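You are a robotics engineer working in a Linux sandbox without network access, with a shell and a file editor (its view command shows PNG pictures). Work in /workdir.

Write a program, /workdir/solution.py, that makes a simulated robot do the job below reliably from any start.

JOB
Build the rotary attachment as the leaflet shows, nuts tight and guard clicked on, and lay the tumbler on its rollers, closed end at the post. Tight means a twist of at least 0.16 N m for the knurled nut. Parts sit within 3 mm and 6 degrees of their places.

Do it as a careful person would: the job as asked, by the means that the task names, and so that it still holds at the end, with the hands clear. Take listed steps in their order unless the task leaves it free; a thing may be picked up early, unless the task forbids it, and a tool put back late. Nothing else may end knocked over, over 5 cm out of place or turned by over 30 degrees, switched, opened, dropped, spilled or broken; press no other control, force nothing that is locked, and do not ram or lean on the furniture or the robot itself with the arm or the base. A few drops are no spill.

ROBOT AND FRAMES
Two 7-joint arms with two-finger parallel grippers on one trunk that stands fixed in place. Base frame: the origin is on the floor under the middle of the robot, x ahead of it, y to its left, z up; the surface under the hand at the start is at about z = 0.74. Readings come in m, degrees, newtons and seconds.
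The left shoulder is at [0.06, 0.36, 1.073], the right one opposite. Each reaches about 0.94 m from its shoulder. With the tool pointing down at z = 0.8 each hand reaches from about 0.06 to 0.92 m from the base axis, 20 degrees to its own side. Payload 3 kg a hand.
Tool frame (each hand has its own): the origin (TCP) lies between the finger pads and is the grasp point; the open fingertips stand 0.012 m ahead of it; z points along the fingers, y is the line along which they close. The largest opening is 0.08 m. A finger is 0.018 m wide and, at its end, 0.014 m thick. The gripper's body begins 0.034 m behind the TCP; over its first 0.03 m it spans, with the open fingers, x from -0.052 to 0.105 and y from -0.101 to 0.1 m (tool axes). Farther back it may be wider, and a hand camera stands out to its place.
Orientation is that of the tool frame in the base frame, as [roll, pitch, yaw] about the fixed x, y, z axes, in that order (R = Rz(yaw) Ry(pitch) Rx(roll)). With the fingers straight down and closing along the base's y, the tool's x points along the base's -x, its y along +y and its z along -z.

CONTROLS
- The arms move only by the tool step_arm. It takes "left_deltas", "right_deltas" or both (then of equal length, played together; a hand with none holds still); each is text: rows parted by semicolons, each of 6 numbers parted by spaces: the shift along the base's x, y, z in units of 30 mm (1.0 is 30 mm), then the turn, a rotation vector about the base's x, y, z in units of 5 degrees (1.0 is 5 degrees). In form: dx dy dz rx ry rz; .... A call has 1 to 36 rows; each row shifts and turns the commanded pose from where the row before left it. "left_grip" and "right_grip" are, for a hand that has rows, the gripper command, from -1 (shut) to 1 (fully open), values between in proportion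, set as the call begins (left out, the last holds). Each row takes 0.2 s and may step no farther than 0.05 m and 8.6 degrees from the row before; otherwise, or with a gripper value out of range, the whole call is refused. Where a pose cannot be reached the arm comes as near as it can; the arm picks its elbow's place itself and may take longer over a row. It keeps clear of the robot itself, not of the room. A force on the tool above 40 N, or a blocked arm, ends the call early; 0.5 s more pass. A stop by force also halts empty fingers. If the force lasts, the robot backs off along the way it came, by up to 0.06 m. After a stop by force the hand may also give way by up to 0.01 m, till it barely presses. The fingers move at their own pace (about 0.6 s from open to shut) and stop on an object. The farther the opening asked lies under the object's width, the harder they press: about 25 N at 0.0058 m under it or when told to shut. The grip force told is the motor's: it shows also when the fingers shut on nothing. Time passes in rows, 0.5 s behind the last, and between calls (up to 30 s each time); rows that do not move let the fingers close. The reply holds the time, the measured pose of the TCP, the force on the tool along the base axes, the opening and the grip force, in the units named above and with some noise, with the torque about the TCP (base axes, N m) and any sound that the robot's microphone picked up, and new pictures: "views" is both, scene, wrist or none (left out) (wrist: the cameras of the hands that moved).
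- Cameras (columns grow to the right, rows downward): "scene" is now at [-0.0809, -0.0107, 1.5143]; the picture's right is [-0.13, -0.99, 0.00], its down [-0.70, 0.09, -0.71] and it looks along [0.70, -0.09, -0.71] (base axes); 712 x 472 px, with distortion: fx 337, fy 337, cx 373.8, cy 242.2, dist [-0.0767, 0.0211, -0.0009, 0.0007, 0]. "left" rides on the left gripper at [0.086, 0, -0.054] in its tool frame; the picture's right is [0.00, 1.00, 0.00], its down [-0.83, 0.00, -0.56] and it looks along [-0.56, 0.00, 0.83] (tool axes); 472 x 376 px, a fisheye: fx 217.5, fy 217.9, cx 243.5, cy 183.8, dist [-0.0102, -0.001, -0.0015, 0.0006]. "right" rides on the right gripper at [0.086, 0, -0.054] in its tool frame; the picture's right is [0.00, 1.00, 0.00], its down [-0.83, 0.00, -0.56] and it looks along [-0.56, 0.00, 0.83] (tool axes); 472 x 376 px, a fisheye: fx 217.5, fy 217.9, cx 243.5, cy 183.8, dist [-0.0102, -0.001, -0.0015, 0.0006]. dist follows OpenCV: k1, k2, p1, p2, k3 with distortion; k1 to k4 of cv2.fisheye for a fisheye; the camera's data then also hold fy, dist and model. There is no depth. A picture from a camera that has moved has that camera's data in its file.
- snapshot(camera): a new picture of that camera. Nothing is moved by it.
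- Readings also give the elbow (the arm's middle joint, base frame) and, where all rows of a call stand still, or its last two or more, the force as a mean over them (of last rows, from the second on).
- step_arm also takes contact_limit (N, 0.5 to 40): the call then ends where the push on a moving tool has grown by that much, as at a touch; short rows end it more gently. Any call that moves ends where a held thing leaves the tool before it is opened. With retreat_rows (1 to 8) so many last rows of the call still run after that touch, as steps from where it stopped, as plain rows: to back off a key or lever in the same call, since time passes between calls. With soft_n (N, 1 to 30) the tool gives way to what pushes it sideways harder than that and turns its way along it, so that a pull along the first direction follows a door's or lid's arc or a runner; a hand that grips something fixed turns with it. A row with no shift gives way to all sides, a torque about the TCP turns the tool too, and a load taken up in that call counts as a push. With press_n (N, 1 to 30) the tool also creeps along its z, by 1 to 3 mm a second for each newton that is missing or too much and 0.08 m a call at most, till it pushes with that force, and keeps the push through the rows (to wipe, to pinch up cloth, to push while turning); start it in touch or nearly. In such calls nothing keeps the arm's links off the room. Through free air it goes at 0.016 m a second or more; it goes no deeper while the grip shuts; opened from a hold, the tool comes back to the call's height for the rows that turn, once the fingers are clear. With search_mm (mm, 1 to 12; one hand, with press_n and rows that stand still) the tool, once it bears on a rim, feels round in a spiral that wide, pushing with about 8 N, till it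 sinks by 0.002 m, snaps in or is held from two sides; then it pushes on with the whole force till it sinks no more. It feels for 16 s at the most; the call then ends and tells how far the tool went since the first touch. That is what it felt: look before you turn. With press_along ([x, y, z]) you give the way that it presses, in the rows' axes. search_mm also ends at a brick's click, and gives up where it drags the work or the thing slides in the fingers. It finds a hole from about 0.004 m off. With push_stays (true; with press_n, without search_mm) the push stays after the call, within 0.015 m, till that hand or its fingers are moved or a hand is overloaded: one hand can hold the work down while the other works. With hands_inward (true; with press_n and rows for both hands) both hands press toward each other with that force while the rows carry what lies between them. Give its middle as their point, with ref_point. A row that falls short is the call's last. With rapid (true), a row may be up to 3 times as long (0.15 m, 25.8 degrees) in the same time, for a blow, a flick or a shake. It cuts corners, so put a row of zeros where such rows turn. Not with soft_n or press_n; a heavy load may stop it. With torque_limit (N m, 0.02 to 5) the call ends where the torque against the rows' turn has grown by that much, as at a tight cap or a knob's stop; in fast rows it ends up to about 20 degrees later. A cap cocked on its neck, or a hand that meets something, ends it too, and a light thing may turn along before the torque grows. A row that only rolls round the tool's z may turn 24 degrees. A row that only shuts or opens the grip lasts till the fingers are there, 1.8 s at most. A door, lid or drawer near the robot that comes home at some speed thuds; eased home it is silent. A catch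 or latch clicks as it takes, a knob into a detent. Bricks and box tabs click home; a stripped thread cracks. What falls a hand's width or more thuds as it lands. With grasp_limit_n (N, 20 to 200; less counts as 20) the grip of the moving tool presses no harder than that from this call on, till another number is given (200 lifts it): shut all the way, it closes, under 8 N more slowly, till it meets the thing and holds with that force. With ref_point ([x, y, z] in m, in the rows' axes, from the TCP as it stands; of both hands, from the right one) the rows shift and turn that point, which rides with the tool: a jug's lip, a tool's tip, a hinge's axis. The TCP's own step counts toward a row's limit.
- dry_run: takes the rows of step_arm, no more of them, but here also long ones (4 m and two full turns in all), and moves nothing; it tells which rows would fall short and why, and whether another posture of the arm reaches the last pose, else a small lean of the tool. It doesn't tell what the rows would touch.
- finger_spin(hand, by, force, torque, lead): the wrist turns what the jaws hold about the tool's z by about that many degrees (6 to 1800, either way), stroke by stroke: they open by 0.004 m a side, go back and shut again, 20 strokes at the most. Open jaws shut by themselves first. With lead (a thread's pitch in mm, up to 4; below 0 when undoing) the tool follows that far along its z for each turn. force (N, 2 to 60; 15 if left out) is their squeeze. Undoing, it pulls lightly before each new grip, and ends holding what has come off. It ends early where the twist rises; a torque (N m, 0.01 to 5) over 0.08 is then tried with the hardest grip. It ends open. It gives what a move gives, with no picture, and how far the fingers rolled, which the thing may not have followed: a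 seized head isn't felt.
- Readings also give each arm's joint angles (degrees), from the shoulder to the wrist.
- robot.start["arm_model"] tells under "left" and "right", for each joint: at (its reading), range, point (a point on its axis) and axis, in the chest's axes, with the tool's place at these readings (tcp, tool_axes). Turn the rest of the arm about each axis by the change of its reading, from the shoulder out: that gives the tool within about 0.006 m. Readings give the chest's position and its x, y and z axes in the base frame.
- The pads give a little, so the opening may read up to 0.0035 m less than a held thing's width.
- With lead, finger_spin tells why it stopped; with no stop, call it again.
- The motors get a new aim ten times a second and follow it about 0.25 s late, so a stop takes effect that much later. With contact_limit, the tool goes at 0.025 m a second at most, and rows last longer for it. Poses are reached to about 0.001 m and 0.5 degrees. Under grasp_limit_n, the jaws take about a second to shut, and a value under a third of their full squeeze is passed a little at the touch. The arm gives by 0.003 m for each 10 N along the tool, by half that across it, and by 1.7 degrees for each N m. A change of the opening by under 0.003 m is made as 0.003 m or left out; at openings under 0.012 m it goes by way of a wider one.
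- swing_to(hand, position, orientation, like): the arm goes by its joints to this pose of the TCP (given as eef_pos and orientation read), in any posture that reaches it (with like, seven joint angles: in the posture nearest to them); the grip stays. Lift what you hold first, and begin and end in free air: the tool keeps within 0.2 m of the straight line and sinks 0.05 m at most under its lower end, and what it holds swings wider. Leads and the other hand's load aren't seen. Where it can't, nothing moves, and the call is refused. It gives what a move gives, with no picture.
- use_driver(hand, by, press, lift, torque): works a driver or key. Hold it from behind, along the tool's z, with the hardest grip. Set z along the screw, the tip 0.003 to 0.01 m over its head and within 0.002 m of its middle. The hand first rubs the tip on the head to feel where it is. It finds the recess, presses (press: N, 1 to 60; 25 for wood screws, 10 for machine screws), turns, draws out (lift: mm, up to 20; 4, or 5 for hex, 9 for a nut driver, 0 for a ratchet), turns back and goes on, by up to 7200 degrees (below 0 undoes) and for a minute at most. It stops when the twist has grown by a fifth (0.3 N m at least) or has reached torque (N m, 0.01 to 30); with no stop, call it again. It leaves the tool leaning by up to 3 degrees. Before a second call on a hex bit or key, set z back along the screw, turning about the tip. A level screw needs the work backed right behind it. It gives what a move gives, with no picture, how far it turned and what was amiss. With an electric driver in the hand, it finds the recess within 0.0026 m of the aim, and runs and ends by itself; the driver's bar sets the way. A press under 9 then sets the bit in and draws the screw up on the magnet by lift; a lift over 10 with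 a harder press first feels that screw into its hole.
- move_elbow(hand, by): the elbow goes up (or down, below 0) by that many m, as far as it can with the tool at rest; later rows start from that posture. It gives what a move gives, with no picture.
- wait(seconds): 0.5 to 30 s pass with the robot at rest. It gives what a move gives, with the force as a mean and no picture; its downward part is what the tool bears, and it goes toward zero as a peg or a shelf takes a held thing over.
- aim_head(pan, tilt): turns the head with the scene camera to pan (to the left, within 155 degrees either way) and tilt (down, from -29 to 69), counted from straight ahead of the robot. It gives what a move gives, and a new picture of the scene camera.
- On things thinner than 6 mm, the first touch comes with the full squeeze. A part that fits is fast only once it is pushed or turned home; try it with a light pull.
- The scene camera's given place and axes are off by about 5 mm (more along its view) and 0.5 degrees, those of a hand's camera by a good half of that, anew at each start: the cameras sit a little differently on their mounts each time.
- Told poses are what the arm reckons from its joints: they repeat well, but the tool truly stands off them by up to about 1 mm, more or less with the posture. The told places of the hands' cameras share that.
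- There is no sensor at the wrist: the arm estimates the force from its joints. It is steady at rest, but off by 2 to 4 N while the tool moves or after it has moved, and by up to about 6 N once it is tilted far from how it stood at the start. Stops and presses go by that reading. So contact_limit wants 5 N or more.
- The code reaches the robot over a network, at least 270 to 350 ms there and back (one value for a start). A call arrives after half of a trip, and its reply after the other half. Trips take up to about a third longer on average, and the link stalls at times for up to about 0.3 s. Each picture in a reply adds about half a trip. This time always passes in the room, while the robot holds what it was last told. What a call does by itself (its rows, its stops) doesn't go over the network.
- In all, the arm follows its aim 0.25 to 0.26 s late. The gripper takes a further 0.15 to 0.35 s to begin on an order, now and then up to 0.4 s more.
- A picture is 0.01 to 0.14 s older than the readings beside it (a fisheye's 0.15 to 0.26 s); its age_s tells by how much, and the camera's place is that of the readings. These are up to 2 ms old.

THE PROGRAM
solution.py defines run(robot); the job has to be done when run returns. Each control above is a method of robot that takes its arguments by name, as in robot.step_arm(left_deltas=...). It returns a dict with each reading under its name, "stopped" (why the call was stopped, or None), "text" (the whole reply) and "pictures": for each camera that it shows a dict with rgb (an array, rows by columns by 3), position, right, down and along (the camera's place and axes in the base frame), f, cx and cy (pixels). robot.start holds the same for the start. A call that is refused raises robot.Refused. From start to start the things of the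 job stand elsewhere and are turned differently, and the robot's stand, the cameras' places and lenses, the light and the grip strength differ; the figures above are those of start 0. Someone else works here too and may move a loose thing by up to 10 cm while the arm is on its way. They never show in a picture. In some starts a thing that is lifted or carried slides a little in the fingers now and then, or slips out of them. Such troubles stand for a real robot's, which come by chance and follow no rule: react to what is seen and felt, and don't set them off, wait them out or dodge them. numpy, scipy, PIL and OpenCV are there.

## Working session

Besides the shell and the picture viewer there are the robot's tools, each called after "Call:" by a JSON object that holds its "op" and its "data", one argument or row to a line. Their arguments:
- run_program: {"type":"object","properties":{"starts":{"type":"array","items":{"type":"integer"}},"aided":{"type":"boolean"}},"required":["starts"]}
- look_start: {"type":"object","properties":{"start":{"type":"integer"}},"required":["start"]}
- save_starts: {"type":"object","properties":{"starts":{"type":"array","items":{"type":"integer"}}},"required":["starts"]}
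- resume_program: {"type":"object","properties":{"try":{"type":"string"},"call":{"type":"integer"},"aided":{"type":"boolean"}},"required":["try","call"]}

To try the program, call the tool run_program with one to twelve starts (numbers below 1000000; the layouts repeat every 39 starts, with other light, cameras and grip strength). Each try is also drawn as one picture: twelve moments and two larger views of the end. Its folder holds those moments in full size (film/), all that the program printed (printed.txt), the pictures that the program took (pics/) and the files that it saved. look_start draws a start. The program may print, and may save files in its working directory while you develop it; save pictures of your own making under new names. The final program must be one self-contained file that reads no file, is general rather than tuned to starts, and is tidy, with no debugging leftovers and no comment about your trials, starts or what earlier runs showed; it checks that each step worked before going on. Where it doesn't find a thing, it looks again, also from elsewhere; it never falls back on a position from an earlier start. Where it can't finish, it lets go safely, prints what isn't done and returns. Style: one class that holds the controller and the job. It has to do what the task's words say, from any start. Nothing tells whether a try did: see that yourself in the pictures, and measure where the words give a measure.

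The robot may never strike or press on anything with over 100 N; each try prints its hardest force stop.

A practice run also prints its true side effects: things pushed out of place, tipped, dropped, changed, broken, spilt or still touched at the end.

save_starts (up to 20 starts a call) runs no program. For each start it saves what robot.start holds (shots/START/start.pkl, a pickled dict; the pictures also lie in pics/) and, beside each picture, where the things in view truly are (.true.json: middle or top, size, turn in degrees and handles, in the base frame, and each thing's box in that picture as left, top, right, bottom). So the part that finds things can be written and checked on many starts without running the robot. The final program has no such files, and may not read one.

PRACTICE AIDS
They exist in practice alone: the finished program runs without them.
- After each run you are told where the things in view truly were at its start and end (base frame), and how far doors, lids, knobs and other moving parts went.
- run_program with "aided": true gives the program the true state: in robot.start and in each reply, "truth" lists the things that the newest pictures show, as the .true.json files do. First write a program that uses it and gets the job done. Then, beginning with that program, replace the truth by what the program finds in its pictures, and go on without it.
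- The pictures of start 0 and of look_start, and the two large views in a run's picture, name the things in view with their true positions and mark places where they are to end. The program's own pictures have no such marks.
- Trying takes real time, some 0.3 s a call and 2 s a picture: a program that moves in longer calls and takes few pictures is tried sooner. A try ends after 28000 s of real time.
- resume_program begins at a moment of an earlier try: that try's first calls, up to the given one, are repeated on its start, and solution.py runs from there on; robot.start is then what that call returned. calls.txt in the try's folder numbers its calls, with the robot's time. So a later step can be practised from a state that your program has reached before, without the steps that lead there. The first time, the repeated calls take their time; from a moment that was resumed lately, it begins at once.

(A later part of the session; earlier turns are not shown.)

```bash
cd /workdir; cat parts/f_job.py
```

```text
    # Handling

    def take(self, leg):
        """Looks at a thing from just above and grips it. Tells False if it lay otherwise than the leg needs."""
        hand, thing, kind = leg.hand, leg.thing, leg.thing.kind
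        grip, width, tool = leg.grip, leg.width, leg.tools[0]
        opening = min(width + leg.ground.spare, 0.08)
        expected = thing.pose = tool @ inverse(grip)
        way = way_out(tool, opening, kind, thing.pose)
        hover = max(HOVER, carry(thing.pose, kind.skin)[:, 2].max() + 0.008 - lowest(tool[None], opening)[0])
        self.travel(hand, shifted(tool, hover * way), opening, look=True)
        if not self.confirm(thing, [self.view(hand)]):
            return False
        tools = np.array([shifted(thing.pose @ grip, lift * way) for lift in (0, MM, 2 * MM)])
        roomy = np.isfinite(rate(hand, tools, opening, tight(leg.ground)))
        if not (roomy.any() and np.all(np.less(mismatch(kind, expected, thing.pose), (0.01, 15)))):
            return False
        tool = tools[roomy.argmax()]
        grip = inverse(thing.pose) @ tool
        self.home_in(hand, shifted(tool, (hover - 0.02) * way))
        if not self.move(hand, tool, 0.007, contact_limit=9) and self.tool(hand)[2, 3] > tool[2, 3] + 2 * MM:
            raise RuntimeError(f'the fingers met something on the way down to the {kind.name}')
        self.grip(hand, 0)
        slack = (inverse(self.tool(hand)) @ tool)[:3, 3] * [1, 0, 1]
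        if leg.rough and self.opening(hand) > EMPTY:
            width, square = self.opening(hand), squared(kind, grip, self.opening(hand))
            grip = grip if square is None else square
        if not width - 3.5 * MM < self.opening(hand) < width + 2 * MM:
            raise RuntimeError(f'the fingers did not close on the {kind.name} as they should')
        thing.in_hand = thing.taken = shifted(inverse(grip), slack)
        thing.width, thing.home, thing.square = width, thing.pose, not leg.rough
        up = upward(tool) @ tool[:3, :3]
        thing.axes, self.held = np.array([np.cross(Y, up), Y, up]).T, thing
        return True

    def let_go(self, hand):
        """Opens the fingers a little and draws them up, for a look at what they held."""
        thing, self.held = self.held, None
        self.grip(hand, min(self.opening(hand) + PUT_SPARE + 0.5 * MM, 0.08))
        tool = self.aims[hand]
        way = way_out(tool, self.opening(hand), thing.kind, tool @ thing.in_hand) if thing else upward(tool)
        clear = shifted(tool, BACK_OFF * way)
        above = shifted(clear, (HOVER - BACK_OFF) * upward(tool))
        if not self.play(hand, blend(hand, tool, clear, 0.02) + blend(hand, clear, above, 0.02), look=True):
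            raise RuntimeError(f'the {hand} hand was stopped as it let go: {self.reply["stopped"]}')
        return self.view(hand)

    def put_away(self, hand, stops):
        """Sets the held thing down on the best of some stopovers or, if it is not held fit for them, anywhere else."""
        thing, ground, near = self.held, self.ground(), distance_from(np.array([0.68, 0.1 * HANDS[hand]]))
        anywhere = [(spots, 50 + 5 * rank + near(np.array(spots)[:, :3, 3])) for rank, up in enumerate(thing.kind.rests)
                    if (spots := free_spots(thing.kind, up, ground, self.desk, near))]
        ways, grips, opening = [], inverse(thing.in_hand)[None], thing.width + PUT_SPARE
        for (spots, rests), (risk, margins) in itertools.product(stops + anywhere, ((0, ground), (4, tight(ground)))):
            costs, tools = holds(hand, thing.kind, spots, grips, np.array([opening]), 0, margins, ease=True)
            costs = costs[:, 0] + rests
            for row in np.argsort(costs)[:min(6, np.isfinite(costs).sum())]:
                tool = tools[row, 0]
                clear = shifted(tool, BACK_OFF * way_out(tool, opening, thing.kind, tool @ thing.in_hand))
                cost = costs[row] + risk + min(crowding(clear[None], opening, margins)[0], 60)
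                ways.append(Record(cost=cost, tool=tool, spot=spots[row]))
        way = cheapest(ways)
        if np.isinf(way.cost):
            raise RuntimeError(f'there is no place to put the {thing.kind.name} down')
        self.travel(hand, shifted(way.tool, 0.015 * Z))
        self.move(hand, shifted(way.tool, -0.5 * MM * Z), 0.005, contact_limit=6)
        square = thing.square and mismatch(thing.kind, way.tool @ thing.in_hand, way.spot)[1] < 3
        thing.pose, thing.sure = way.spot, thing.sure and square
        view = self.let_go(hand)
        self.confirm(thing, [view] if square else None)

    def shift(self, leg):
        """Moves a thing to a spot on the table."""
        if self.take(leg):
            self.put_away(leg.hand, leg.stops)

    def drag(self, thing):
        """Slides a thing that cannot be gripped where it lies toward open ground."""
        self.confirm(thing)
        way = self.tow(thing) if any(other is thing for other in self.things) else cheapest(())
        if np.isfinite(way.cost):
            self.travel(way.hand, shifted(way.tool, 0.03 * Z), 0)
            self.grip(way.hand, 0)
            self.move(way.hand, shifted(way.tool, -0.008 * Z), 0.004, contact_limit=6)
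            start = self.aims[way.hand]
            path = [start] * 4 + blend(way.hand, start, shifted(start, way.shift), 0.009)
            self.play(way.hand, path, press_n=7, press_along=[0, 0, -1], soft_n=14)
            thing.pose, thing.sure = shifted(thing.pose, (self.aims[way.hand] - start)[:3, 3]), False
            self.let_go(way.hand)
            self.confirm(thing)

    def insert(self, leg):
        """Carries the held thing over its place, lines it up by sight and lowers it there."""
        hand, thing, kind, ground = leg.hand, self.held, self.held.kind, leg.ground
        opening = thing.width + PUT_SPARE
        tool = hold(hand, kind, leg.target, inverse(thing.in_hand), opening, ground)
        if tool is None:
            raise RuntimeError(f'the {kind.name} cannot go to its place as it is held')
        seat = inverse(self.base.pose) @ tool @ thing.in_hand
        entry = shifted(seat, kind.entry)
        points = carry(self.base.pose @ entry, kind.skin)
        high, gate = 8 * MM - headroom(ground.near, points), 3 * MM - headroom(ground.close, points)

        def aim(place, lift):
            return shifted(self.base.pose @ place @ inverse(thing.in_hand), lift * Z)

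        def check_room():
            if np.isinf(rate(hand, aim(seat, MM)[None], opening, tight(terrain(self.others(thing), None), 1.4))[0]):
                raise RuntimeError(f'the hand has no room to bring the {kind.name} home as it is held')

        top = max(carry(other.pose, other.kind.skin)[:, 2].max() for other in [self.base, *self.seated()])
        for first in (max(high, top + 8 * MM - points[:, 2].min()), high):
            for lift in (first, high, high, high):
                self.travel(hand, aim(entry, lift), look=True)
                self.sight_held(self.view(hand))
                stayed = self.track_base(hand)
                check_room()
                if stayed and mismatch(kind, thing.pose, shifted(self.base.pose @ entry, high * Z))[0] < 6 * MM:
                    break
            else:
                raise RuntimeError(f'the {kind.name} cannot be lined up with its place')
            self.home_in(hand, aim(entry, high - 2 * MM), aim(entry, gate))
            if kind is TUMBLER:
                self.move(hand, aim(seat, gate), 0.004, contact_limit=6)
            if self.lower(hand, aim(entry if kind is NUT else seat, -0.5 * MM)[2, 3]):
                return seat
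            self.move(hand, lifted(self.tool(hand), aim(entry, high)[2, 3]), 0.02)
        raise RuntimeError(f'the {kind.name} does not go in')

    def lower(self, hand, height):
        """Lowers the held thing till the tool is at a height. Tells whether it can be let go there.

        Held up on a pin's tip, it is rubbed round till it drops on. A block that binds halfway down its
        long pin slides home by itself.
        """
        for tried, (radius, leeway) in enumerate(((2.5, 3), (3.5, 3.5), (2.5, 5.5), (4.5, 5.5), (None, 5.5))):
            self.move(hand, lifted(self.aims[hand], height), 0.007, contact_limit=7)
            short = self.tool(hand)[2, 3] - height
            if short < leeway * MM or radius is None or self.held.kind is TUMBLER:
                return short < 5.5 * MM
            if self.held.kind is BLOCK and tried and 15 * MM < short < 33 * MM:
                return True
            self.note(f'the {self.held.kind.name} is held up {short / MM:.0f} mm above its place')
            start, times = self.aims[hand], np.linspace(0, 1, 23)
            swirl = radius * np.minimum(1, np.minimum(1.6 * times, 8 - 8 * times)) * np.exp(17j * times)
            depths = np.minimum(2.5 + 3.5 * times, short / MM + 1)
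            rub = [shifted(start, np.array([side.real, side.imag, -depth]) * MM) for side, depth in zip(swirl, depths)]
            self.play(hand, rub, contact_limit=30)
            self.play(hand, [frame(self.tool(hand)[:3, 3], start[:3, :3])])

    def sits(self, thing, seat, views, within):
        """Whether the views show a thing in its seat; its pose is brought up to date either way."""
        thing.pose = self.base.pose @ seat
        self.sight_base(views)
        seen = Record(kind=thing.kind, pose=self.base.pose @ seat)
        fit([seen], views, self.others(thing), [ON_PINS], (10, 6, 4, 2.5, 1.5))
        distance, turn = mismatch(thing.kind, seen.pose, self.base.pose @ seat)
        thing.pose, thing.quality, thing.off = seen.pose, seen.quality, distance
        return seen.quality > 0.85 * CONVINCING and distance < within and turn < 5

    def check(self, thing, seat, view):
        """Whether a thing sits in its seat, by the view at hand or else from two sides. One view can't tell if the post leans."""
        if thing.kind is not POST and self.sits(thing, seat, [view], 2.5 * MM):
            return True
        return self.sits(thing, seat, self.look_around(thing), 3.5 * MM)

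    def recover(self):
        """Brings the working hand back to being empty and clear after a step went wrong."""
        hand, fallen = self.working, self.dropped
        if self.held:
            self.put_away(hand, [([self.held.home], np.array([53]))])
        elif hand:
            self.let_go(hand)
        if fallen:
            self.things, self.dropped = self.others(fallen), None
            self.take_stock()
            if self.missing(fallen.kind):
                self.hunt(fallen.kind, self.unexplained(middle(fallen)))

    # The leaflet's steps

    def persist(self, step, patience):
        """Repeats a step until it tells that it is done, recovering from so many setbacks. Tells whether it got done."""
        self.setbacks = 0
        for attempt in range(patience + 10):
            self.unrest = self.setbacks + max(0, attempt - 4) / 2
            try:
                if self.troubled:
                    self.recover()
                    self.troubled = False
                if step():
                    return True
            except (RuntimeError, ValueError) as trouble:
                self.note(trouble)
                self.setbacks, self.troubled = self.setbacks + 1, True
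                if self.setbacks > patience:
                    break
        return False

    def mount(self, kind, seat):
        """Does one leg of bringing a loose thing of a kind into a seat. Tells whether it now sits there."""
        leg = self.plan(kind, self.base.pose @ shifted(seat, kind.entry * (kind is NUT)))
        if np.isinf(leg.cost) or (leg.ground.slack and self.setbacks in (5, 7)):
            stuck = self.strays() or self.loose(kind)
            self.drag(leg.thing if np.isfinite(leg.cost) else stuck[self.setbacks % len(stuck)])
            raise RuntimeError(f'no hand had room for the {kind.name}')
        if leg.stops:
            self.shift(leg)
        elif self.take(leg):
            thing, leg.target, self.heard = self.held, self.base.pose @ seat, ''
            place = self.insert(leg)
            if self.check(thing, shifted(place, kind.entry * (kind is NUT)), self.let_go(leg.hand)):
                thing.seat, thing.pose = place, self.base.pose @ place
                thing.fast, thing.thread = kind is not NUT and kind is not GUARD, kind.entry[2]
                return True
            self.note(f'the {kind.name} does not sit in its place')
            self.confirm(thing)
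        return False

    def twist(self, stroke, squeeze, degrees, step, **options):
        """Grips the nut, turns it clockwise, lets go and turns the hand back. Tells whether the turn was made in full."""
        hand, nut = stroke.hand, stroke.thing
        start = shifted(nut.pose @ stroke.grip, nut.thread * Z)
        quick = 22 if start[2, 2] < -0.99 else 11

        def after(turn):
            return shifted(turned(start, rot(Z, -turn), nut.pose[:3, 3]), -min(nut.thread, turn / 360 * NUT_PITCH) * Z)

        if np.linalg.norm(start[:3, 3] - self.aims[hand][:3, 3]) > 0.5 * MM:
            self.home_in(hand, start)
        self.grip(hand, squeeze)
        if not 0.019 < self.opening(hand) < 0.0245:
            raise RuntimeError('the fingers did not close on the nut as they should')
        turns = np.linspace(0, degrees, math.ceil(degrees / min(step, quick)) + 2)[1:]
        free = self.play(hand, map(after, turns), rapid=step > 8, **options)
        if self.opening(hand) < 0.019:
            raise RuntimeError('the fingers slid off the nut')
        self.grip(hand, NUT_OPEN)
        made = degrees / 2 - math.degrees(rotvec(self.aims[hand][:3, :3] @ after(degrees / 2)[:3, :3].T)[2])
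        made = float(np.clip(made, 0, degrees))
        sunk = min(nut.thread, made / 360 * NUT_PITCH)
        way_back = [shifted(turned(start, rot(Z, -turn), nut.pose[:3, 3]), -sunk * Z)
                    for turn in np.linspace(made, 0, math.ceil(made / quick) + 2)[1:]]
        nut.thread -= sunk
        if not self.play(hand, way_back, look=True, rapid=True):
            raise RuntimeError(f'the {hand} hand was stopped over the nut: {self.reply["stopped"]}')
        if not self.sight_base([self.view(hand)], search=False):
            raise RuntimeError('the base has moved under the hand')
        return free

    def tighten(self, nut):
        """Runs a nut down its stud, pulls it up with the hardest grip and tries whether it resists the twist asked for."""
        stroke = self.clear_plan(lambda ground: self.stroke(nut, ground(nut)), NUT)
        if np.isinf(stroke.cost):
            raise RuntimeError('no hand has room to turn the nut')
        if stroke.thing is not nut:
            self.shift(stroke)
            return False
        hand, sweep, was = stroke.hand, stroke.sweep, nut.pose
        self.travel(hand, shifted(nut.pose @ stroke.grip, 0.04 * Z), NUT_OPEN, look=True)
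        if not self.track_base(hand) or mismatch(NUT, was, nut.pose)[0] > 8 * MM:
            return False
        start = shifted(nut.pose @ stroke.grip, nut.thread * Z)
        self.home_in(hand, shifted(start, 0.02 * Z))
        if not self.move(hand, start, 0.005, contact_limit=9) and self.tool(hand)[2, 3] > start[2, 3] + 2 * MM:
            raise RuntimeError('the fingers met something on the way down to the nut')
        for _ in range(math.ceil(10 * 360 / sweep)):
            if nut.thread - sweep / 360 * NUT_PITCH > 0.4 * MM:
                self.twist(stroke, NUT_SOFT, sweep, 22)
            elif not self.twist(stroke, 0, sweep, 11, torque_limit=1.2 * NUT_TWIST):
                break
        for _ in range(4):
            for _ in range(math.ceil(100 / sweep)):
                self.twist(stroke, 0, min(sweep, 100), 8)
            if resists := not self.twist(stroke, 0, min(sweep, 50), 4, torque_limit=1.2 * NUT_TWIST):
                break
        if not self.check(nut, nut.seat, self.let_go(hand)):
            raise RuntimeError('the nut is not down on its bar')
        if not resists:
            raise RuntimeError('the nut does not come tight')
        return True

    def click(self, guard):
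        """Presses the guard down with shut fingers until it is heard to take."""
        tools = touching([carry(guard.pose, np.array([across, 0, 52]) * MM) for across in (0, 3, -3, 6, -6)], (0, 10, 20, 30))
        costs = lean_of(tools) / 20 + np.repeat([0, 0.3, 0.3, 0.6, 0.6], len(tools) // 5) + self.whims(len(tools))
        costs = {hand: rate(hand, tools, 0, self.ground(guard)) + costs + 0.3 * (hand != self.working) for hand in HANDS}
        hand = min(HANDS, key=lambda hand: costs[hand].min())
        if np.isinf(costs[hand].min()):
            raise RuntimeError('no hand can press the guard')
        tool = shifted(tools[costs[hand].argmin()], 6 * MM * Z)
        self.travel(hand, shifted(tool, 0.01 * Z), 0)
        self.grip(hand, 0)
        self.home_in(hand, tool)
        self.move(hand, shifted(tool, -(0.022 + 0.004 * self.setbacks) * Z), 0.002, contact_limit=25 + 3 * self.setbacks)
        self.move(hand, shifted(self.tool(hand), HOVER * Z), 0.02)
        self.play(hand, [self.aims[hand]], 0.05, look=True)
        if not self.check(guard, guard.seat, self.view(hand)):
            raise RuntimeError('the guard is not in its place')
        if 'snap' not in self.heard and 'click' not in self.heard:
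            raise RuntimeError('the guard did not click')
        return True

    def occupant(self, kind, seat):
        return next((thing for thing in self.seated(kind) if mismatch(kind, thing.seat, seat)[0] < 5 * MM), None)

    def build(self):
        """Goes through the leaflet's steps, as far as they can be done."""
        if self.strangers is None and not self.persist(self.survey, 2):
            return
        for kind in ORDER:
            self.persist(lambda: self.round_up(kind), 0)
        for kind in ORDER:
            for seat in sorted(kind.seats, key=lambda seat: (seat[0, 3] > 0, -(self.base.pose @ seat)[0, 3])):
                if not self.occupant(kind, seat) and not self.persist(lambda: self.mount(kind, seat), 10):
                    return
                thing, fasten = self.occupant(kind, seat), self.tighten if kind is NUT else self.click
                thing.fast = thing.fast or self.persist(lambda: fasten(thing), 3)
                self.note(f'{kind.name}: ' + ('done' if thing.fast else 'in place, but not fast'))

    def withdraw(self):
        """Takes the working hand out of the way."""
        if self.working:
            self.park(self.working)
        return True

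    def report(self):
        """Prints what is not done."""
        left = [f'{kind.name} not {"in place" if thing is None else "fast"}' for kind in ORDER for seat in kind.seats
                if (thing := self.occupant(kind, seat)) is None or not thing.fast]
        self.note('Not done: ' + ', '.join(left) if left else 'The attachment is built and the tumbler lies on its rollers.')

    def work(self):
        try:
            self.build()
        finally:
            self.troubled = self.troubled or self.held is not None or any(map(self.anchored, HANDS))
            self.persist(self.withdraw, 2)
            self.report()


def run(robot):
    RotaryBuilder(robot).work()
```

```bash
cd /workdir/dev; python nut_check2.py 026 027 028 2>&1 | tail -80; cat ../parts/b_parts.py
```

```text
172 g39 z0.8060 tot 2214 lean 0 s270>270 | L270>269 | X 13> 13 | h100> 43 | X  3> -1 
172 g39 z0.8060 tot 2213 lean15 s120>121 | L120>120 | X119>119 | h100> 50 | X  0>  0 
173 g27 z0.8060 tot 2203 lean 0 s270>271 | L270>270 | X 23> 23 | h100> 19 | X 15>  0 
173 g27 z0.8060 tot 2191 lean 0 X 30> 30 | h100> 99 | L 50> 50 | h100>100 | X 32> 24 
174 g33 z0.8060 tot 2207 lean 0 s270>271 | L270>271 | X 20> 23 | h100> 19 | X  8>  0 
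174 g34 z0.8060 tot 2210 lean 0 s270>269 | L270>270 | X 10> 10 | h100> 43 | X  0>  1 
175 g35 z0.8060 tot 2207 lean 0 X108>108 | h100>100 | L 50> 50 | h100> 53 | X  1> -1 
175 g35 z0.8060 tot 2209 lean 0 X144>144 | h100>101 | L 50> 45 | h100> 21 | X  2>  0 
176 g40 z0.8060 tot 2061 lean 0 s270>271 | s270>269 | X 29> 30 | h100> 99 | X 40> 40 
176 g40 z0.8060 tot 2180 lean 0 X 47> 48 | h100>100 | L 50> 50 | h100>100 | X  1>  2 
177 g40 z0.8060 tot 2219 lean 0 s270>271 | L270>270 | X  7>  8 | h100> 43 | X  0>  0 
177 g40 z0.8060 tot 2221 lean 0 s130>129 | L130>131 | X 94> 94 | h100> 43 | X  0>  0 
178 g27 z0.8060 tot 2215 lean 0 X109>109 | h100>100 | L 50> 50 | h100> 66 | X  0>  0 
178 g27 z0.8060 tot 2214 lean 0 s270>269 | s270>270 | X245>245 | h100> 82 | X  0>  0 
179 g37 z0.8060 tot 2178 lean 0 X 23> 23 | h100>100 | L 50> 50 | h100>100 | X  9>  8 
179 g37 z0.8060 tot 2216 lean 0 s270>270 | L270>270 | X 10> 10 | h100> 46 | X -0>  0 
180 g30 z0.8060 tot 2207 lean 0 s270>269 | L270>270 | X 23> 23 | h100> 24 | X  2>  0 
180 g30 z0.8060 tot 2203 lean 0 s100> 99 | L100>100 | X 65> 65 | h100> 45 | X 11>  1 
181 g36 z0.8060 tot 2209 lean 0 s270>270 | s270>270 | X224>223 | h100> 97 | X  2>  0 
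181 g36 z0.8060 tot 2212 lean22 s130>129 | L130>130 | X129>129 | h100> 12 | X -0>  0 
182 g39 z0.8060 tot 2284 lean 0 h270>271 | L270>270 | X 54> 55 | h100> 66 | X  0>  0 
182 g39 z0.8060 tot 2214 lean 0 s270>270 | L270>270 | X 16> 16 | h100> 49 | X  4> -1 
183 g38 z0.8060 tot 2163 lean15 s120>121 | s120>120 | X112>112 | h100>100 | X 32> 31 
183 g38 z0.8060 tot 2217 lean 0 s270>272 | L270>269 | X 20> 21 | h100> 30 | X  1>  0 
184 g36 z0.8060 tot 2215 lean 0 s270>270 | L270>270 | X  6>  6 | h100> 47 | X  0>  0 
184 g37 z0.8060 tot 2219 lean15 s130>129 | L130>130 | X118>119 | h100> 17 | X  1>  0 
186 g26 z0.8060 tot 2199 lean 0 s270>270 | L270>270 | X 42> 40 | h100>  2 | X  6> -2 
186 g26 z0.8060 tot 2201 lean 0 s100>101 | L100>100 | X 79> 80 | h100> 22 | X  3>  0 
187 g38 z0.8060 tot 2214 lean 0 s270>270 | L270>270 | X 11> 11 | h100> 40 | X -0>  0 
187 g38 z0.8060 tot 2048 lean 0 s270>270 | s270>270 | X 29> 28 | h100>100 | X 38> 38 
188 g25 z0.8060 tot 2198 lean 0 s270>271 | s270>271 | X270>269 | h100> 33 | X  1> -1 
188 g25 z0.8060 tot 2206 lean 0 s270>270 | L270>270 | X 29> 28 | h100> 18 | X  4>  0 
189 g35 z0.8060 tot 2213 lean 0 s270>270 | s270>272 | X249>250 | h100> 69 | X  1>  0 
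189 g35 z0.8060 tot 2213 lean 0 X100>100 | h100>100 | L 50> 50 | h100> 67 | X  1>  0 
190 g41 z0.8060 tot 2218 lean 0 s270>271 | L270>271 | X 14> 13 | h100> 42 | X  1>  0 
190 g41 z0.8060 tot 2222 lean23 L 80> 50 | X 10> -1 | h 80>  4 | h 80>  1 | X  0>  0 
191 g36 z0.8060 tot 2213 lean 0 s270>270 | L270>270 | X  2>  2 | h100> 44 | X  1>  0 
191 g36 z0.8060 tot 2214 lean 0 X 24> 24 | h100> 99 | L 50> 51 | h100> 59 | X  0>  0 
192 g33 z0.8060 tot 2207 lean 0 s270>270 | L270>270 | X  8>  8 | h100> 33 | X 11>  0 
192 g34 z0.8060 tot 2211 lean 0 s270>270 | L270>270 | X 12> 12 | h100> 39 | X  0>  0 
193 g25 z0.8060 tot 2206 lean23 L110>  0 | L110>  1 | L110>  0 | h100>  0 | X 12>  0 
193 g25 z0.8060 tot 2205 lean23 L100>100 | L100> 66 | X 15> -1 | h100>  2 | X 22>  0 
194 g21 z0.8060 tot 2198 lean 0 s270>270 | L270>270 | X 26> 25 | h100> 14 | X  7> -1 
194 g21 z0.8060 tot 2207 lean 0 s270>271 | L270>270 | X 16> 16 | h100> 30 | X  4>  0 
195 g25 z0.8060 tot 2204 lean 0 s270>271 | L270>270 | X 13> 19 | h100> 23 | X  6>  0 
195 g26 z0.8060 tot 2202 lean 0 s270>270 | L270>270 | X 21> 20 | h100> 19 | X  9>  0 
196 g23 z0.8060 tot 2202 lean 0 s270>270 | L270>270 | X 36> 35 | h100> 11 | X  3>  0 
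196 g23 z0.8060 tot 2206 lean15 s140>139 | L140>141 | X130>119 | h100>  4 | X  1>  0 
197 g32 z0.8060 tot 2206 lean 0 s270>269 | L270>269 | X 10>  5 | h100> 46 | X  1>  0 
197 g32 z0.8060 tot 2208 lean 0 s270>271 | L270>270 | X 23> 23 | h100> 23 | X -0>  1 
198 g30 z0.8060 tot 2202 lean 0 s270>270 | L270>270 | X 11> 11 | h100> 25 | X  4> -1 
198 g30 z0.8060 tot 2204 lean 0 s270>271 | L270>270 | X 33> 32 | h100> 11 | X 15>  0 
199 g25 z0.8060 tot 2261 lean 0 s270>271 | L270>271 | X 75> 78 | h100> 17 | X  1>  1 
199 g25 z0.8060 tot 2205 lean15 s150>150 | L150>150 | X109>108 | h100>  5 | X  0>  0 
200 g37 z0.8060 tot 2211 lean 0 s270>269 | s270>270 | X270>269 | h100> 50 | X  0>  0 
200 g37 z0.8060 tot 2212 lean 0 s270>270 | L270>270 | X 12> 11 | h100> 41 | X  0>  0 
201 g26 z0.8060 tot 2197 lean 0 X120>121 | h100>101 | L 50> 46 | h100> 33 | X  0>  0 
201 g27 z0.8060 tot 2201 lean15 L130>128 | L130>130 | X 14> 18 | h100> 18 | X  2>  0 
202 g39 z0.8060 tot 2198 lean 0 s270>270 | s270>270 | X213>212 | h100> 97 | X  1> -3 
202 g39 z0.8060 tot 2219 lean22 s110>112 | L110>111 | X110>107 | h100> 21 | X  0>  0 
203 g37 z0.8060 tot 2103 lean 0 s270>270 | s270>271 | X 71> 70 | h100>100 | X 41> 41 
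203 g37 z0.8060 tot 2177 lean 0 s270>270 | s270>269 | X180>180 | h100>100 | X 22> 20 
204 g42 z0.8060 tot 2219 lean 0 s270>270 | h270>270 | X265>265 | h100> 63 | X  1>  0 
204 g41 z0.8060 tot 2071 lean 0 s270>270 | s270>271 | X 46> 45 | h100>100 | X 35> 36 
205 g28 z0.8060 tot 2224 lean 0 s270>269 | L270>270 | X 53> 53 | h100> 25 | X  1>  0 
205 g28 z0.8060 tot 2202 lean 0 s270>270 | s270>270 | X268>268 | h100> 42 | X  2> -1 
206 g37 z0.8060 tot 2211 lean 0 s270>263 | L270>269 | X 57> 56 | h100>  8 | X  4>  0 
206 g37 z0.8060 tot 2199 lean 0 X 57> 58 | h100>101 | L 50> 49 | h100>100 | X  7>  0 
207 g24 z0.8060 tot 2200 lean 0 s270>271 | L270>270 | X 19> 19 | h100> 34 | X  2>  0 
207 g24 z0.8060 tot 2199 lean 0 s110>111 | L110>109 | X 68> 68 | h100> 38 | X  7>  0 
# ------------------------------------------------------------------------------------------- parts

SIDES = (1, -1)
PLATE_TOP = 14
ROWS = (-54.5, 118.5)
LYING = rot(Y, 90)


def kind_of(name, stuffs, shape, rests=(Z,), halves=False, twins=(), pinches=(), seats=(), sign=None, loose=False,
            entry=(0, 0, 0)):
    """A kind of thing.

    stuffs: the colours it is found by; rests: the own axes that can point up; halves: whether half a
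    turn about its z leaves it the same; twins: turns (axis, degrees) after which it looks nearly the
    same; pinches: (point in mm, closing axis, width in mm, cost); seats: its places in the plate's
    frame; sign: the shape to scan for, if not the whole; loose: whether it often lies askew; entry:
    where it is lowered to, from its seat, in mm.
    """
    is_round = all(solid.round for solid in shape)
    points = skin(shape, 4 * MM)
    bulk = max(shape, key=lambda solid: solid.half.prod()).stuff
    body = skin([solid for solid in shape if solid.stuff == bulk], 8 * MM)
    core = (body.min(0) + body.max(0)) / 2
    turns = range(0, 360, 15) if is_round else (0, 180) if halves else (0,)
    return Record(name=name, stuffs=stuffs.split(), shape=shape, rests=rests, round=is_round, pinches=pinches,
                  turns=np.array([frame(turn=rot(Z, a)) for a in turns]),
                  twins=[turned(np.eye(4), rot(*twin), core) for twin in twins],
                  seats=seats, sign=sign or shape, loose=loose, entry=np.array(entry) * MM, skin=points, core=core,
                  corners=corners_of(points), middle=(points.min(0) + points.max(0)) / 2,
                  radius=np.linalg.norm(np.ptp(points, axis=0)) / 2)


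def thing_of(kind, pose):
    """A thing that is not built in yet. It is sure if it cannot have been taken for a look-alike pose."""
    return Record(kind=kind, pose=pose, seat=None, quality=0, sure=False)


def seat(u, v, height, turn=None):
    return frame(np.array([u, v, PLATE_TOP + height]) * MM, turn)


def pins(diameter, us, vs, top):
    return [rod('steel', diameter, u, v, (13, top)) for u in us for v in vs]


BASE = kind_of('base', 'blue', [box('blue', (-140, 140), (-60, 60), (3, 13.3))]
               + pins(4.5, [-113.5], (29, -29), 27) + pins(4, [-80], (50, -50), 24) + pins(5.5, [90.5], [0], 36)
               + pins(4.5, ROWS, (35, -35), 58) + pins(4, ROWS, (13, -13), 25) + pins(5.5, ROWS, [0], 73),
               sign=[box('blue', (-140, 140), (-60, 60), (3, 13.3))])
TRAY = kind_of('tray', 'white', [box('white', (-45, 45), (-127, 127), (0, 5))]
               + [box('white', (23 * s, 33 * s), (43.5, 123.5), (5, 13)) for s in SIDES]
               + [rod('steel', 4, 0, y, (5, top)) for y, top in ((3.5, 12), (-51.5, 12), (-101.5, 22))],
               sign=[box('white', (-45, 45), (-127, 127), (0, 5))])
LEAFLET = kind_of('leaflet', 'white', [moved(box('white', (0, 1), (-211, 211), (0, 297)), frame(2 * MM * Z, rot(Y, 30)))],
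                  sign=[box('white', (0, 16), (-211, 211), (0, 4))])
CRADLE = kind_of('cradle', 'white', [box('white', (-50, 68), (-29, 29), (0, 4))]
                 + [box('white', x, (-29, 29), (4, 10)) for x in ((-42, -30), (48, 60))]
                 + [box('white', x, (13.5 * s, 20 * s), (10, 25)) for x in ((-42, -30), (48, 60)) for s in SIDES])
BLOCK = kind_of('bearing block', 'brass', [box('brass', (-8, 8), (-17, 17), (0, 26))]
                + [box('brass', (-8, 8), (5.5 * s, 17 * s), (26, 35)) for s in SIDES]
                + [rod('dark', 5.5, 0, 11 * s, z) for s in SIDES for z in ((35, 35.1), (-0.1, 0))],
                rests=(Z, X, Y, -Z), halves=True, twins=[(X, 90), (X, 180), (X, 270)],
                pinches=[((0, 0, 25), X, 16, 0), ((0, 0, 17), X, 16, 0.6), ((0, 0, 20), Y, 34, 1), ((0, 0, 28), Y, 34, 1.5),
                         ((0, 0, 9), Y, 34, 1.5)] + [((0, 8 * s, z), X, 16, 2) for s in SIDES for z in (9, 25)],
                seats=[seat(u, v, 0) for u in ROWS for v in (24, -24)])
MOTOR = kind_of('motor', 'black',
                [box('steel', (-21, 21), (-36, 36), (0, 8)), box('black', (-13, 13), (-20.4, 20.4), (8, 46)),
                 box('white', (-10.3, 10.3), (-7.1, 7.1), (46, 46.1)),
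                 rod('steel', 5, (21, 29), 0, 24.5), rod('white', 19, (29, 39), 0, 24.5)]
                + [box('steel', (13 * s, 21 * s), (-21, 21), (8, 46)) for s in SIDES]
                + [rod('dark', 6.6, 0, 29 * s, (8, 8.1)) for s in SIDES],
                rests=(Z, X, -Z, unit([0, 0.93, -0.367]), unit([0, -0.93, -0.367]), -X), twins=[(Z, 180)],
                pinches=[((0, 0, 32), Y, 41, 0), ((0, 0, 43), X, 42, 1), ((0, 0, 4), X, 42, 3)]
                + [((10 * s, 0, 34), Y, 41, 2) for s in SIDES]
                + [((0, y * s, z), X, 42, 3) for y, z in ((16, 40), (20, 30), (20, 18), (24, 5)) for s in SIDES],
                seats=[seat(-113.5, 0, 0)])
ROLLER = kind_of('roller', 'black', [rod('black', 26, 0, 0, (-65.5, 84)), rod('white', 30.5, 0, 0, (-107.5, -97.5)),
                                     rod('steel', 8, 0, 0, (-97.5, -65.5)), rod('steel', 8, 0, 0, (84, 108.5))],
                 rests=(X,), loose=True, twins=[(X, 180)],
                 pinches=[((0, 0, 8 + d), Y, 26, abs(d) / 40) for d in (0, -20, 20, -55, 60)],
                 seats=[seat(23.5, v, 30, LYING) for v in (24, -24)])
BAR = kind_of('keeper bar', 'red', [box('red', (-8, 8), (-42.8, 42.8), (0, 10.3))]
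              + [rod('dark', d, 0, y, z) for d, y in ((6.5, 0), (5.5, 35), (5.5, -35)) for z in ((10.3, 10.4), (-0.1, 0))],
              rests=(Z, X), halves=True, loose=True, twins=[(Y, 90)],
              pinches=[((0, y, 8), X, 16, abs(y) / 25) for y in (0, 14, -14, 30, -30)] + [((6, 0, 5.15), Z, 10, 1)],
              seats=[seat(u, 0, 35) for u in ROWS])
NUT = kind_of('knurled nut', 'black', [rod('black', 21.6, 0, 0, (4.6, 15)), rod('steel', 12, 0, 0, (0, 4.6)),
                                       rod('dark', 6, 0, 0, (15, 15.1)), rod('dark', 6, 0, 0, (-0.1, 0))],
              rests=(Z, unit(X + Z), X, -Z), loose=True, twins=[(X, 180)], pinches=[((0, 0, 11), Y, 22, 0)],
              seats=[seat(u, 0, 45) for u in ROWS], entry=(0, 0, 6))
GUARD = kind_of('gear guard', 'yellow', [box('yellow', (-9.5, 9.5), (-56, 56), (50, 54))]
                + [box('yellow', (-9.5, 9.5), (42 * s, 56 * s), (0, 50)) for s in SIDES],
                rests=(Z, X, -Z), halves=True,
                pinches=[((0, y, 53), X, 19, abs(y) / 60) for y in (0, 33, -33)]
                + [((0, 49 * s, 50), X, 19, 0.4) for s in SIDES]
                + [((0, 49 * s, z), Y, 14, 2) for s in SIDES for z in (12, 22, 29)],
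                seats=[seat(-80, 0, 0)])
POST = kind_of('stop post', 'green white', [rod('white', 13.6, 0, 0, (0, 76.4)), rod('green', 13.6, 0, 0, (76.4, 94.6))],
               rests=(Z, X), pinches=[((0, 0, z), Y, 14, cost) for z, cost in ((84, 0), (62, 0.5), (36, 3), (10, 4))],
               seats=[seat(90.5, 0, 0)])
TUMBLER = kind_of('tumbler', 'black mirror', [rod('mirror', 56.4, 0, 0, (0, 112)), rod('black', 53.2, 0, 0, (112, 112.1))],
                  rests=(Z, X), twins=[(X, 180)], pinches=[((0, 0, z), Y, 56, (z - 56) / 40) for z in (56, 75, 85, 92, 99)],
                  seats=[seat(82.5, 0, 63.2, LYING.T)], entry=(-7, 0, 0))
ORDER = (BLOCK, MOTOR, ROLLER, BAR, NUT, GUARD, POST, TUMBLER)

HAND_BODY = [box('hand', (-21, 21), (-103, 103), (-100, -34)), box('hand', (20, 105), (-13, 13), (-85, -40)),
             box('hand', (-52, -20), (-25, 25), (-85, -38)), rod('hand', 96, 0, 0, (-260, -100))]


def fingers(opening, grow=0):
    """Both fingers in the tool frame at an opening (m), thickened by some millimetres."""
    inner = opening / MM / 2
    pieces = ((9, 0, 14.5, -6, 12), (9.5, 4, 21, -14, -5), (10.5, 3, 28, -34, -14))
    return [box('hand', (-w - grow, w + grow), (s * (inner + near), s * (inner + far + grow)), (back - grow, tip + grow))
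            for w, near, far, back, tip in pieces for s in SIDES]


def resting(kind, up, yaw, at):
    """The pose of a thing that stands over a point with the given own axis up."""
    turn = rot(Z, yaw) @ swing(up, Z)
    centre = turn @ kind.middle
    return frame(np.asarray(at) - [centre[0], centre[1], (kind.skin @ turn[2]).min()], turn)


def middle(thing):
    return carry(thing.pose, thing.kind.middle)


def mismatch(kind, a, b):
    """The distance (m) and the angle (degrees) between two poses of a thing, symmetry allowed for."""
    distance = np.linalg.norm(carry(a, kind.middle) - carry(b, kind.middle))
    if kind.round:
        return distance, angle(a[:3, 2], b[:3, 2])
    return distance, math.degrees(min(np.linalg.norm(rotvec((a @ turn)[:3, :3] @ b[:3, :3].T)) for turn in kind.turns))


def overlap(a, b):
    """Whether two things would be in the same place."""
    inside = gap(b.kind.shape, carry(inverse(b.pose) @ a.pose, a.kind.skin)).min() < -4 * MM
    return inside or (a.kind is b.kind and np.linalg.norm(middle(a) - middle(b)) < 0.012)
```

```bash
cd /workdir; sed -n 1,30p parts/e_job.py; sed -n 618,649p parts/e_job.py; grep -n "def play" -A45 parts/e_job.py; cat build.sh; cat dev/x_tow.py
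```

```text
# ----------------------------------------------------------------------------------------- the job

CAMERA_ON_TOOL = np.array([0.086, 0, -0.054]), unit([-0.56, 0, 0.83])
STAYING = (3 * MM, 3 * MM, 0.5 * MM, 0.0015, 0.0015, 0.03)
ON_PINS = (1 * MM, 1 * MM, 3 * MM, 0.04, 0.04, 0.03)
HOVER = 55 * MM
EMPTY = 6 * MM
NUT_PITCH = 1 * MM
NUT_OPEN, NUT_SOFT = 31 * MM, 19.5 * MM
NUT_TWIST = 0.16
EASY_POSTURE = [0, -15, 0, 138, 0, 57, 0]


class RotaryBuilder:
    """Drives the two arms through the leaflet's steps. A step that goes wrong raises RuntimeError."""

    def __init__(self, robot):
        self.robot = robot
        self.reply = robot.start
        self.cameras = {}
        self.aims = {hand: self.tool(hand) for hand in HANDS}
        self.things = []
        self.base = None
        self.desk = self.table_top = None
        self.strangers = None
        self.working = None
        self.held = self.dropped = None
        self.heard = ''
        self.setbacks = self.unrest = 0
        self.troubled = False
        shifts = [length * rot(Z, heading)[0] for heading in range(0, 360, 20) for length in (0.025, 0.05, 0.09, 0.14)]
        shifts = np.array([shift for shift in shifts if under(self.desk, points + shift).mean() >= under(self.desk, points).mean()
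                           and max(buried(share * shift) for share in np.linspace(0.1, 1, 10)) < buried(0) + 0.02] + [0.01 * X])
        ends = [shifted(thing.pose, shift - max(0, headroom(ground.bare, points + shift)) * Z) for shift in shifts]
        grasps = np.min([grasp_costs(hand, kind, ends, ground.spare, ground, tries=12)[0].min(1) for hand in HANDS], 0)
        crowd = under(cv2.GaussianBlur(np.minimum(ground.bare - TABLE, 0.07), (0, 0), 35), middle(thing) + shifts)
        merits = np.minimum(grasps, 15) + 300 * crowd + 10 * (shifts[:, 0] + np.linalg.norm(shifts, axis=1))
        tops = points[points[:, 2] > points[:, 2].max() - 1.5 * MM]
        tools, options = touching(tops[self.chance.permutation(len(tops))[:16]], (0, 15, 30, 45, -15, -30)), []
        for hand in HANDS:
            costs = rate(hand, tools, 0, ground) + 100 * np.linalg.norm((tools[:, :3, 3] - middle(thing))[:, :2], axis=1)
            for row in np.argsort(costs)[:min(60, np.isfinite(costs).sum())]:
                track = np.array([shifted(tools[row], share * shift) for shift in shifts for share in (0.25, 0.5, 0.75, 1)])
                totals = rate(hand, track, 0, ground).reshape(-1, 4).mean(1) + merits + self.whims(len(shifts))
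                cost, shift = 0.3 * costs[row] + totals.min(), shifts[totals.argmin()]
                options.append(Record(cost=cost, hand=hand, tool=tools[row], shift=shift))
        return cheapest(options)

    def stroke(self, nut, ground):
        """The best clockwise stroke on a seated nut, long and with a deep grip: a hand and its tool poses, ten degrees apart."""
        grasps, options = grasps_of(NUT), []
        for hand, (grip, cost) in itertools.product(HANDS, zip(grasps.tool, grasps.cost)):
            if grip[2, 2] < -0.75:
                tools = np.array([frame(nut.pose[:3, 3], rot(Z, -yaw)) @ grip for yaw in range(0, 720, 10)])
                able = np.tile(np.isfinite(rate(hand, tools[:36], NUT_OPEN, ground) + crowding(tools[:36], NUT_SOFT, ground)), 2)
                first, count = max(((i, np.argmin(np.r_[able[i:i + 28], False])) for i in range(36)), key=lambda run: run[1])
                cost = 2 * cost + (25 / (count - 1) if count > 3 else np.inf) + 6 * (1 + grip[2, 2])
                options.append(Record(cost=cost + 0.3 * (hand != self.working), hand=hand, thing=nut, ground=ground, width=0.026,
                                      tools=tools[first:first + count], grip=inverse(nut.pose) @ tools[first],
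                                      sweep=10 * (count - 1)))
        return cheapest(options)

49:    def play(self, hand, poses, opening=None, look=False, **options):
50-        """Steps a hand through poses, a row each. Tells whether it got through without a stop."""
51-        poses = list(poses)
52-        poses += poses[-1:] * look
53-        if opening is not None:
54-            options[f'{hand}_grip'] = float(np.clip(opening / 0.04 - 1, -1, 1))
55-        for first in range(0, len(poses), 36):
56-            path = [self.aims[hand]] + poses[first:first + 36]
57-            rows = [np.r_[(b[:3, 3] - a[:3, 3]) / 0.03, np.degrees(rotvec(b[:3, :3] @ a[:3, :3].T)) / 5]
58-                    for a, b in zip(path, path[1:])]
59-            options[f'{hand}_deltas'] = ';'.join(' '.join(f'{v:.4f}' for v in row) for row in rows)
60-            if look and first + 36 >= len(poses):
61-                options['views'] = 'wrist'
62-            try:
63-                self.reply = self.robot.step_arm(**options)
64-            except self.robot.Refused as refusal:
65-                raise RuntimeError(f'a move was refused: {refusal}')
66-            self.heard += str(self.reply.get('heard') or '')
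67-            self.follow(hand, path, 'contact_limit' in options)
68-            if self.held:
69-                self.held.pose = self.tool(hand) @ self.held.in_hand
70-                if self.opening(hand) < EMPTY or 'left the tool' in (self.reply['stopped'] or ''):
71-                    self.held, self.dropped = None, self.held
72-                    raise RuntimeError(f'the {self.dropped.kind.name} slipped out of the fingers')
73-            if self.reply['stopped']:
74-                return False
75-        return True
76-
77-    def follow(self, hand, path, touching):
78-        """Keeps track of the commanded pose. The tool always misses it a little; a clear miss in free air means drift."""
79-        tool, aim = self.tool(hand), path[-1]
80-        miss = tool[:3, 3] - aim[:3, 3]
81-        if "row's line" in self.reply['text']:
82-            way = unit(aim[:3, 3] - path[0][:3, 3])
83-            self.aims[hand] = shifted(aim, way * (miss @ way))
84-        elif self.reply['stopped'] or 'measured one' in self.reply['text'] or np.linalg.norm(miss) > 0.012:
85-            self.aims[hand] = tool
86-        elif np.allclose(path[0], aim) or self.anchored(hand) or (touching and np.linalg.norm(miss) > 1.2 * MM):
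87-            self.aims[hand] = aim
88-        else:
89-            turn = cv2.Rodrigues(0.25 * rotvec(tool[:3, :3] @ aim[:3, :3].T))[0]
90-            self.aims[hand] = frame(tool[:3, 3] - 0.75 * np.clip(miss, -0.9 * MM, 0.9 * MM), turn @ aim[:3, :3])
91-
92-    def move(self, hand, pose, pace=0.045, **options):
93-        return self.play(hand, blend(hand, self.aims[hand], pose, pace), **options)
94-
#!/bin/sh
# ./build.sh            -> dev/sol.py (with dev layer)
# ./build.sh go [extra] -> also solution.py with dev layer (+ extra line);  ./build.sh final -> clean solution.py
cd /workdir && cat parts/[a-y]_*.py dev/z_dev.py > dev/sol.py
if [ "$1" = "go" ]; then cp dev/sol.py solution.py; echo "$2" >> solution.py; fi
if [ "$1" = "final" ]; then cat parts/[a-y]_*.py > solution.py; fi
_drag = Dev.tow
def _tow(self, t):
    w = _drag(self, t); self.log('tow %s %s' % (t.kind.name, (w.hand, np.round(w.shift * 1e3), round(float(lean_of(w.tool)))) if np.isfinite(w.cost) else None)); return w
Dev.tow = _tow
```

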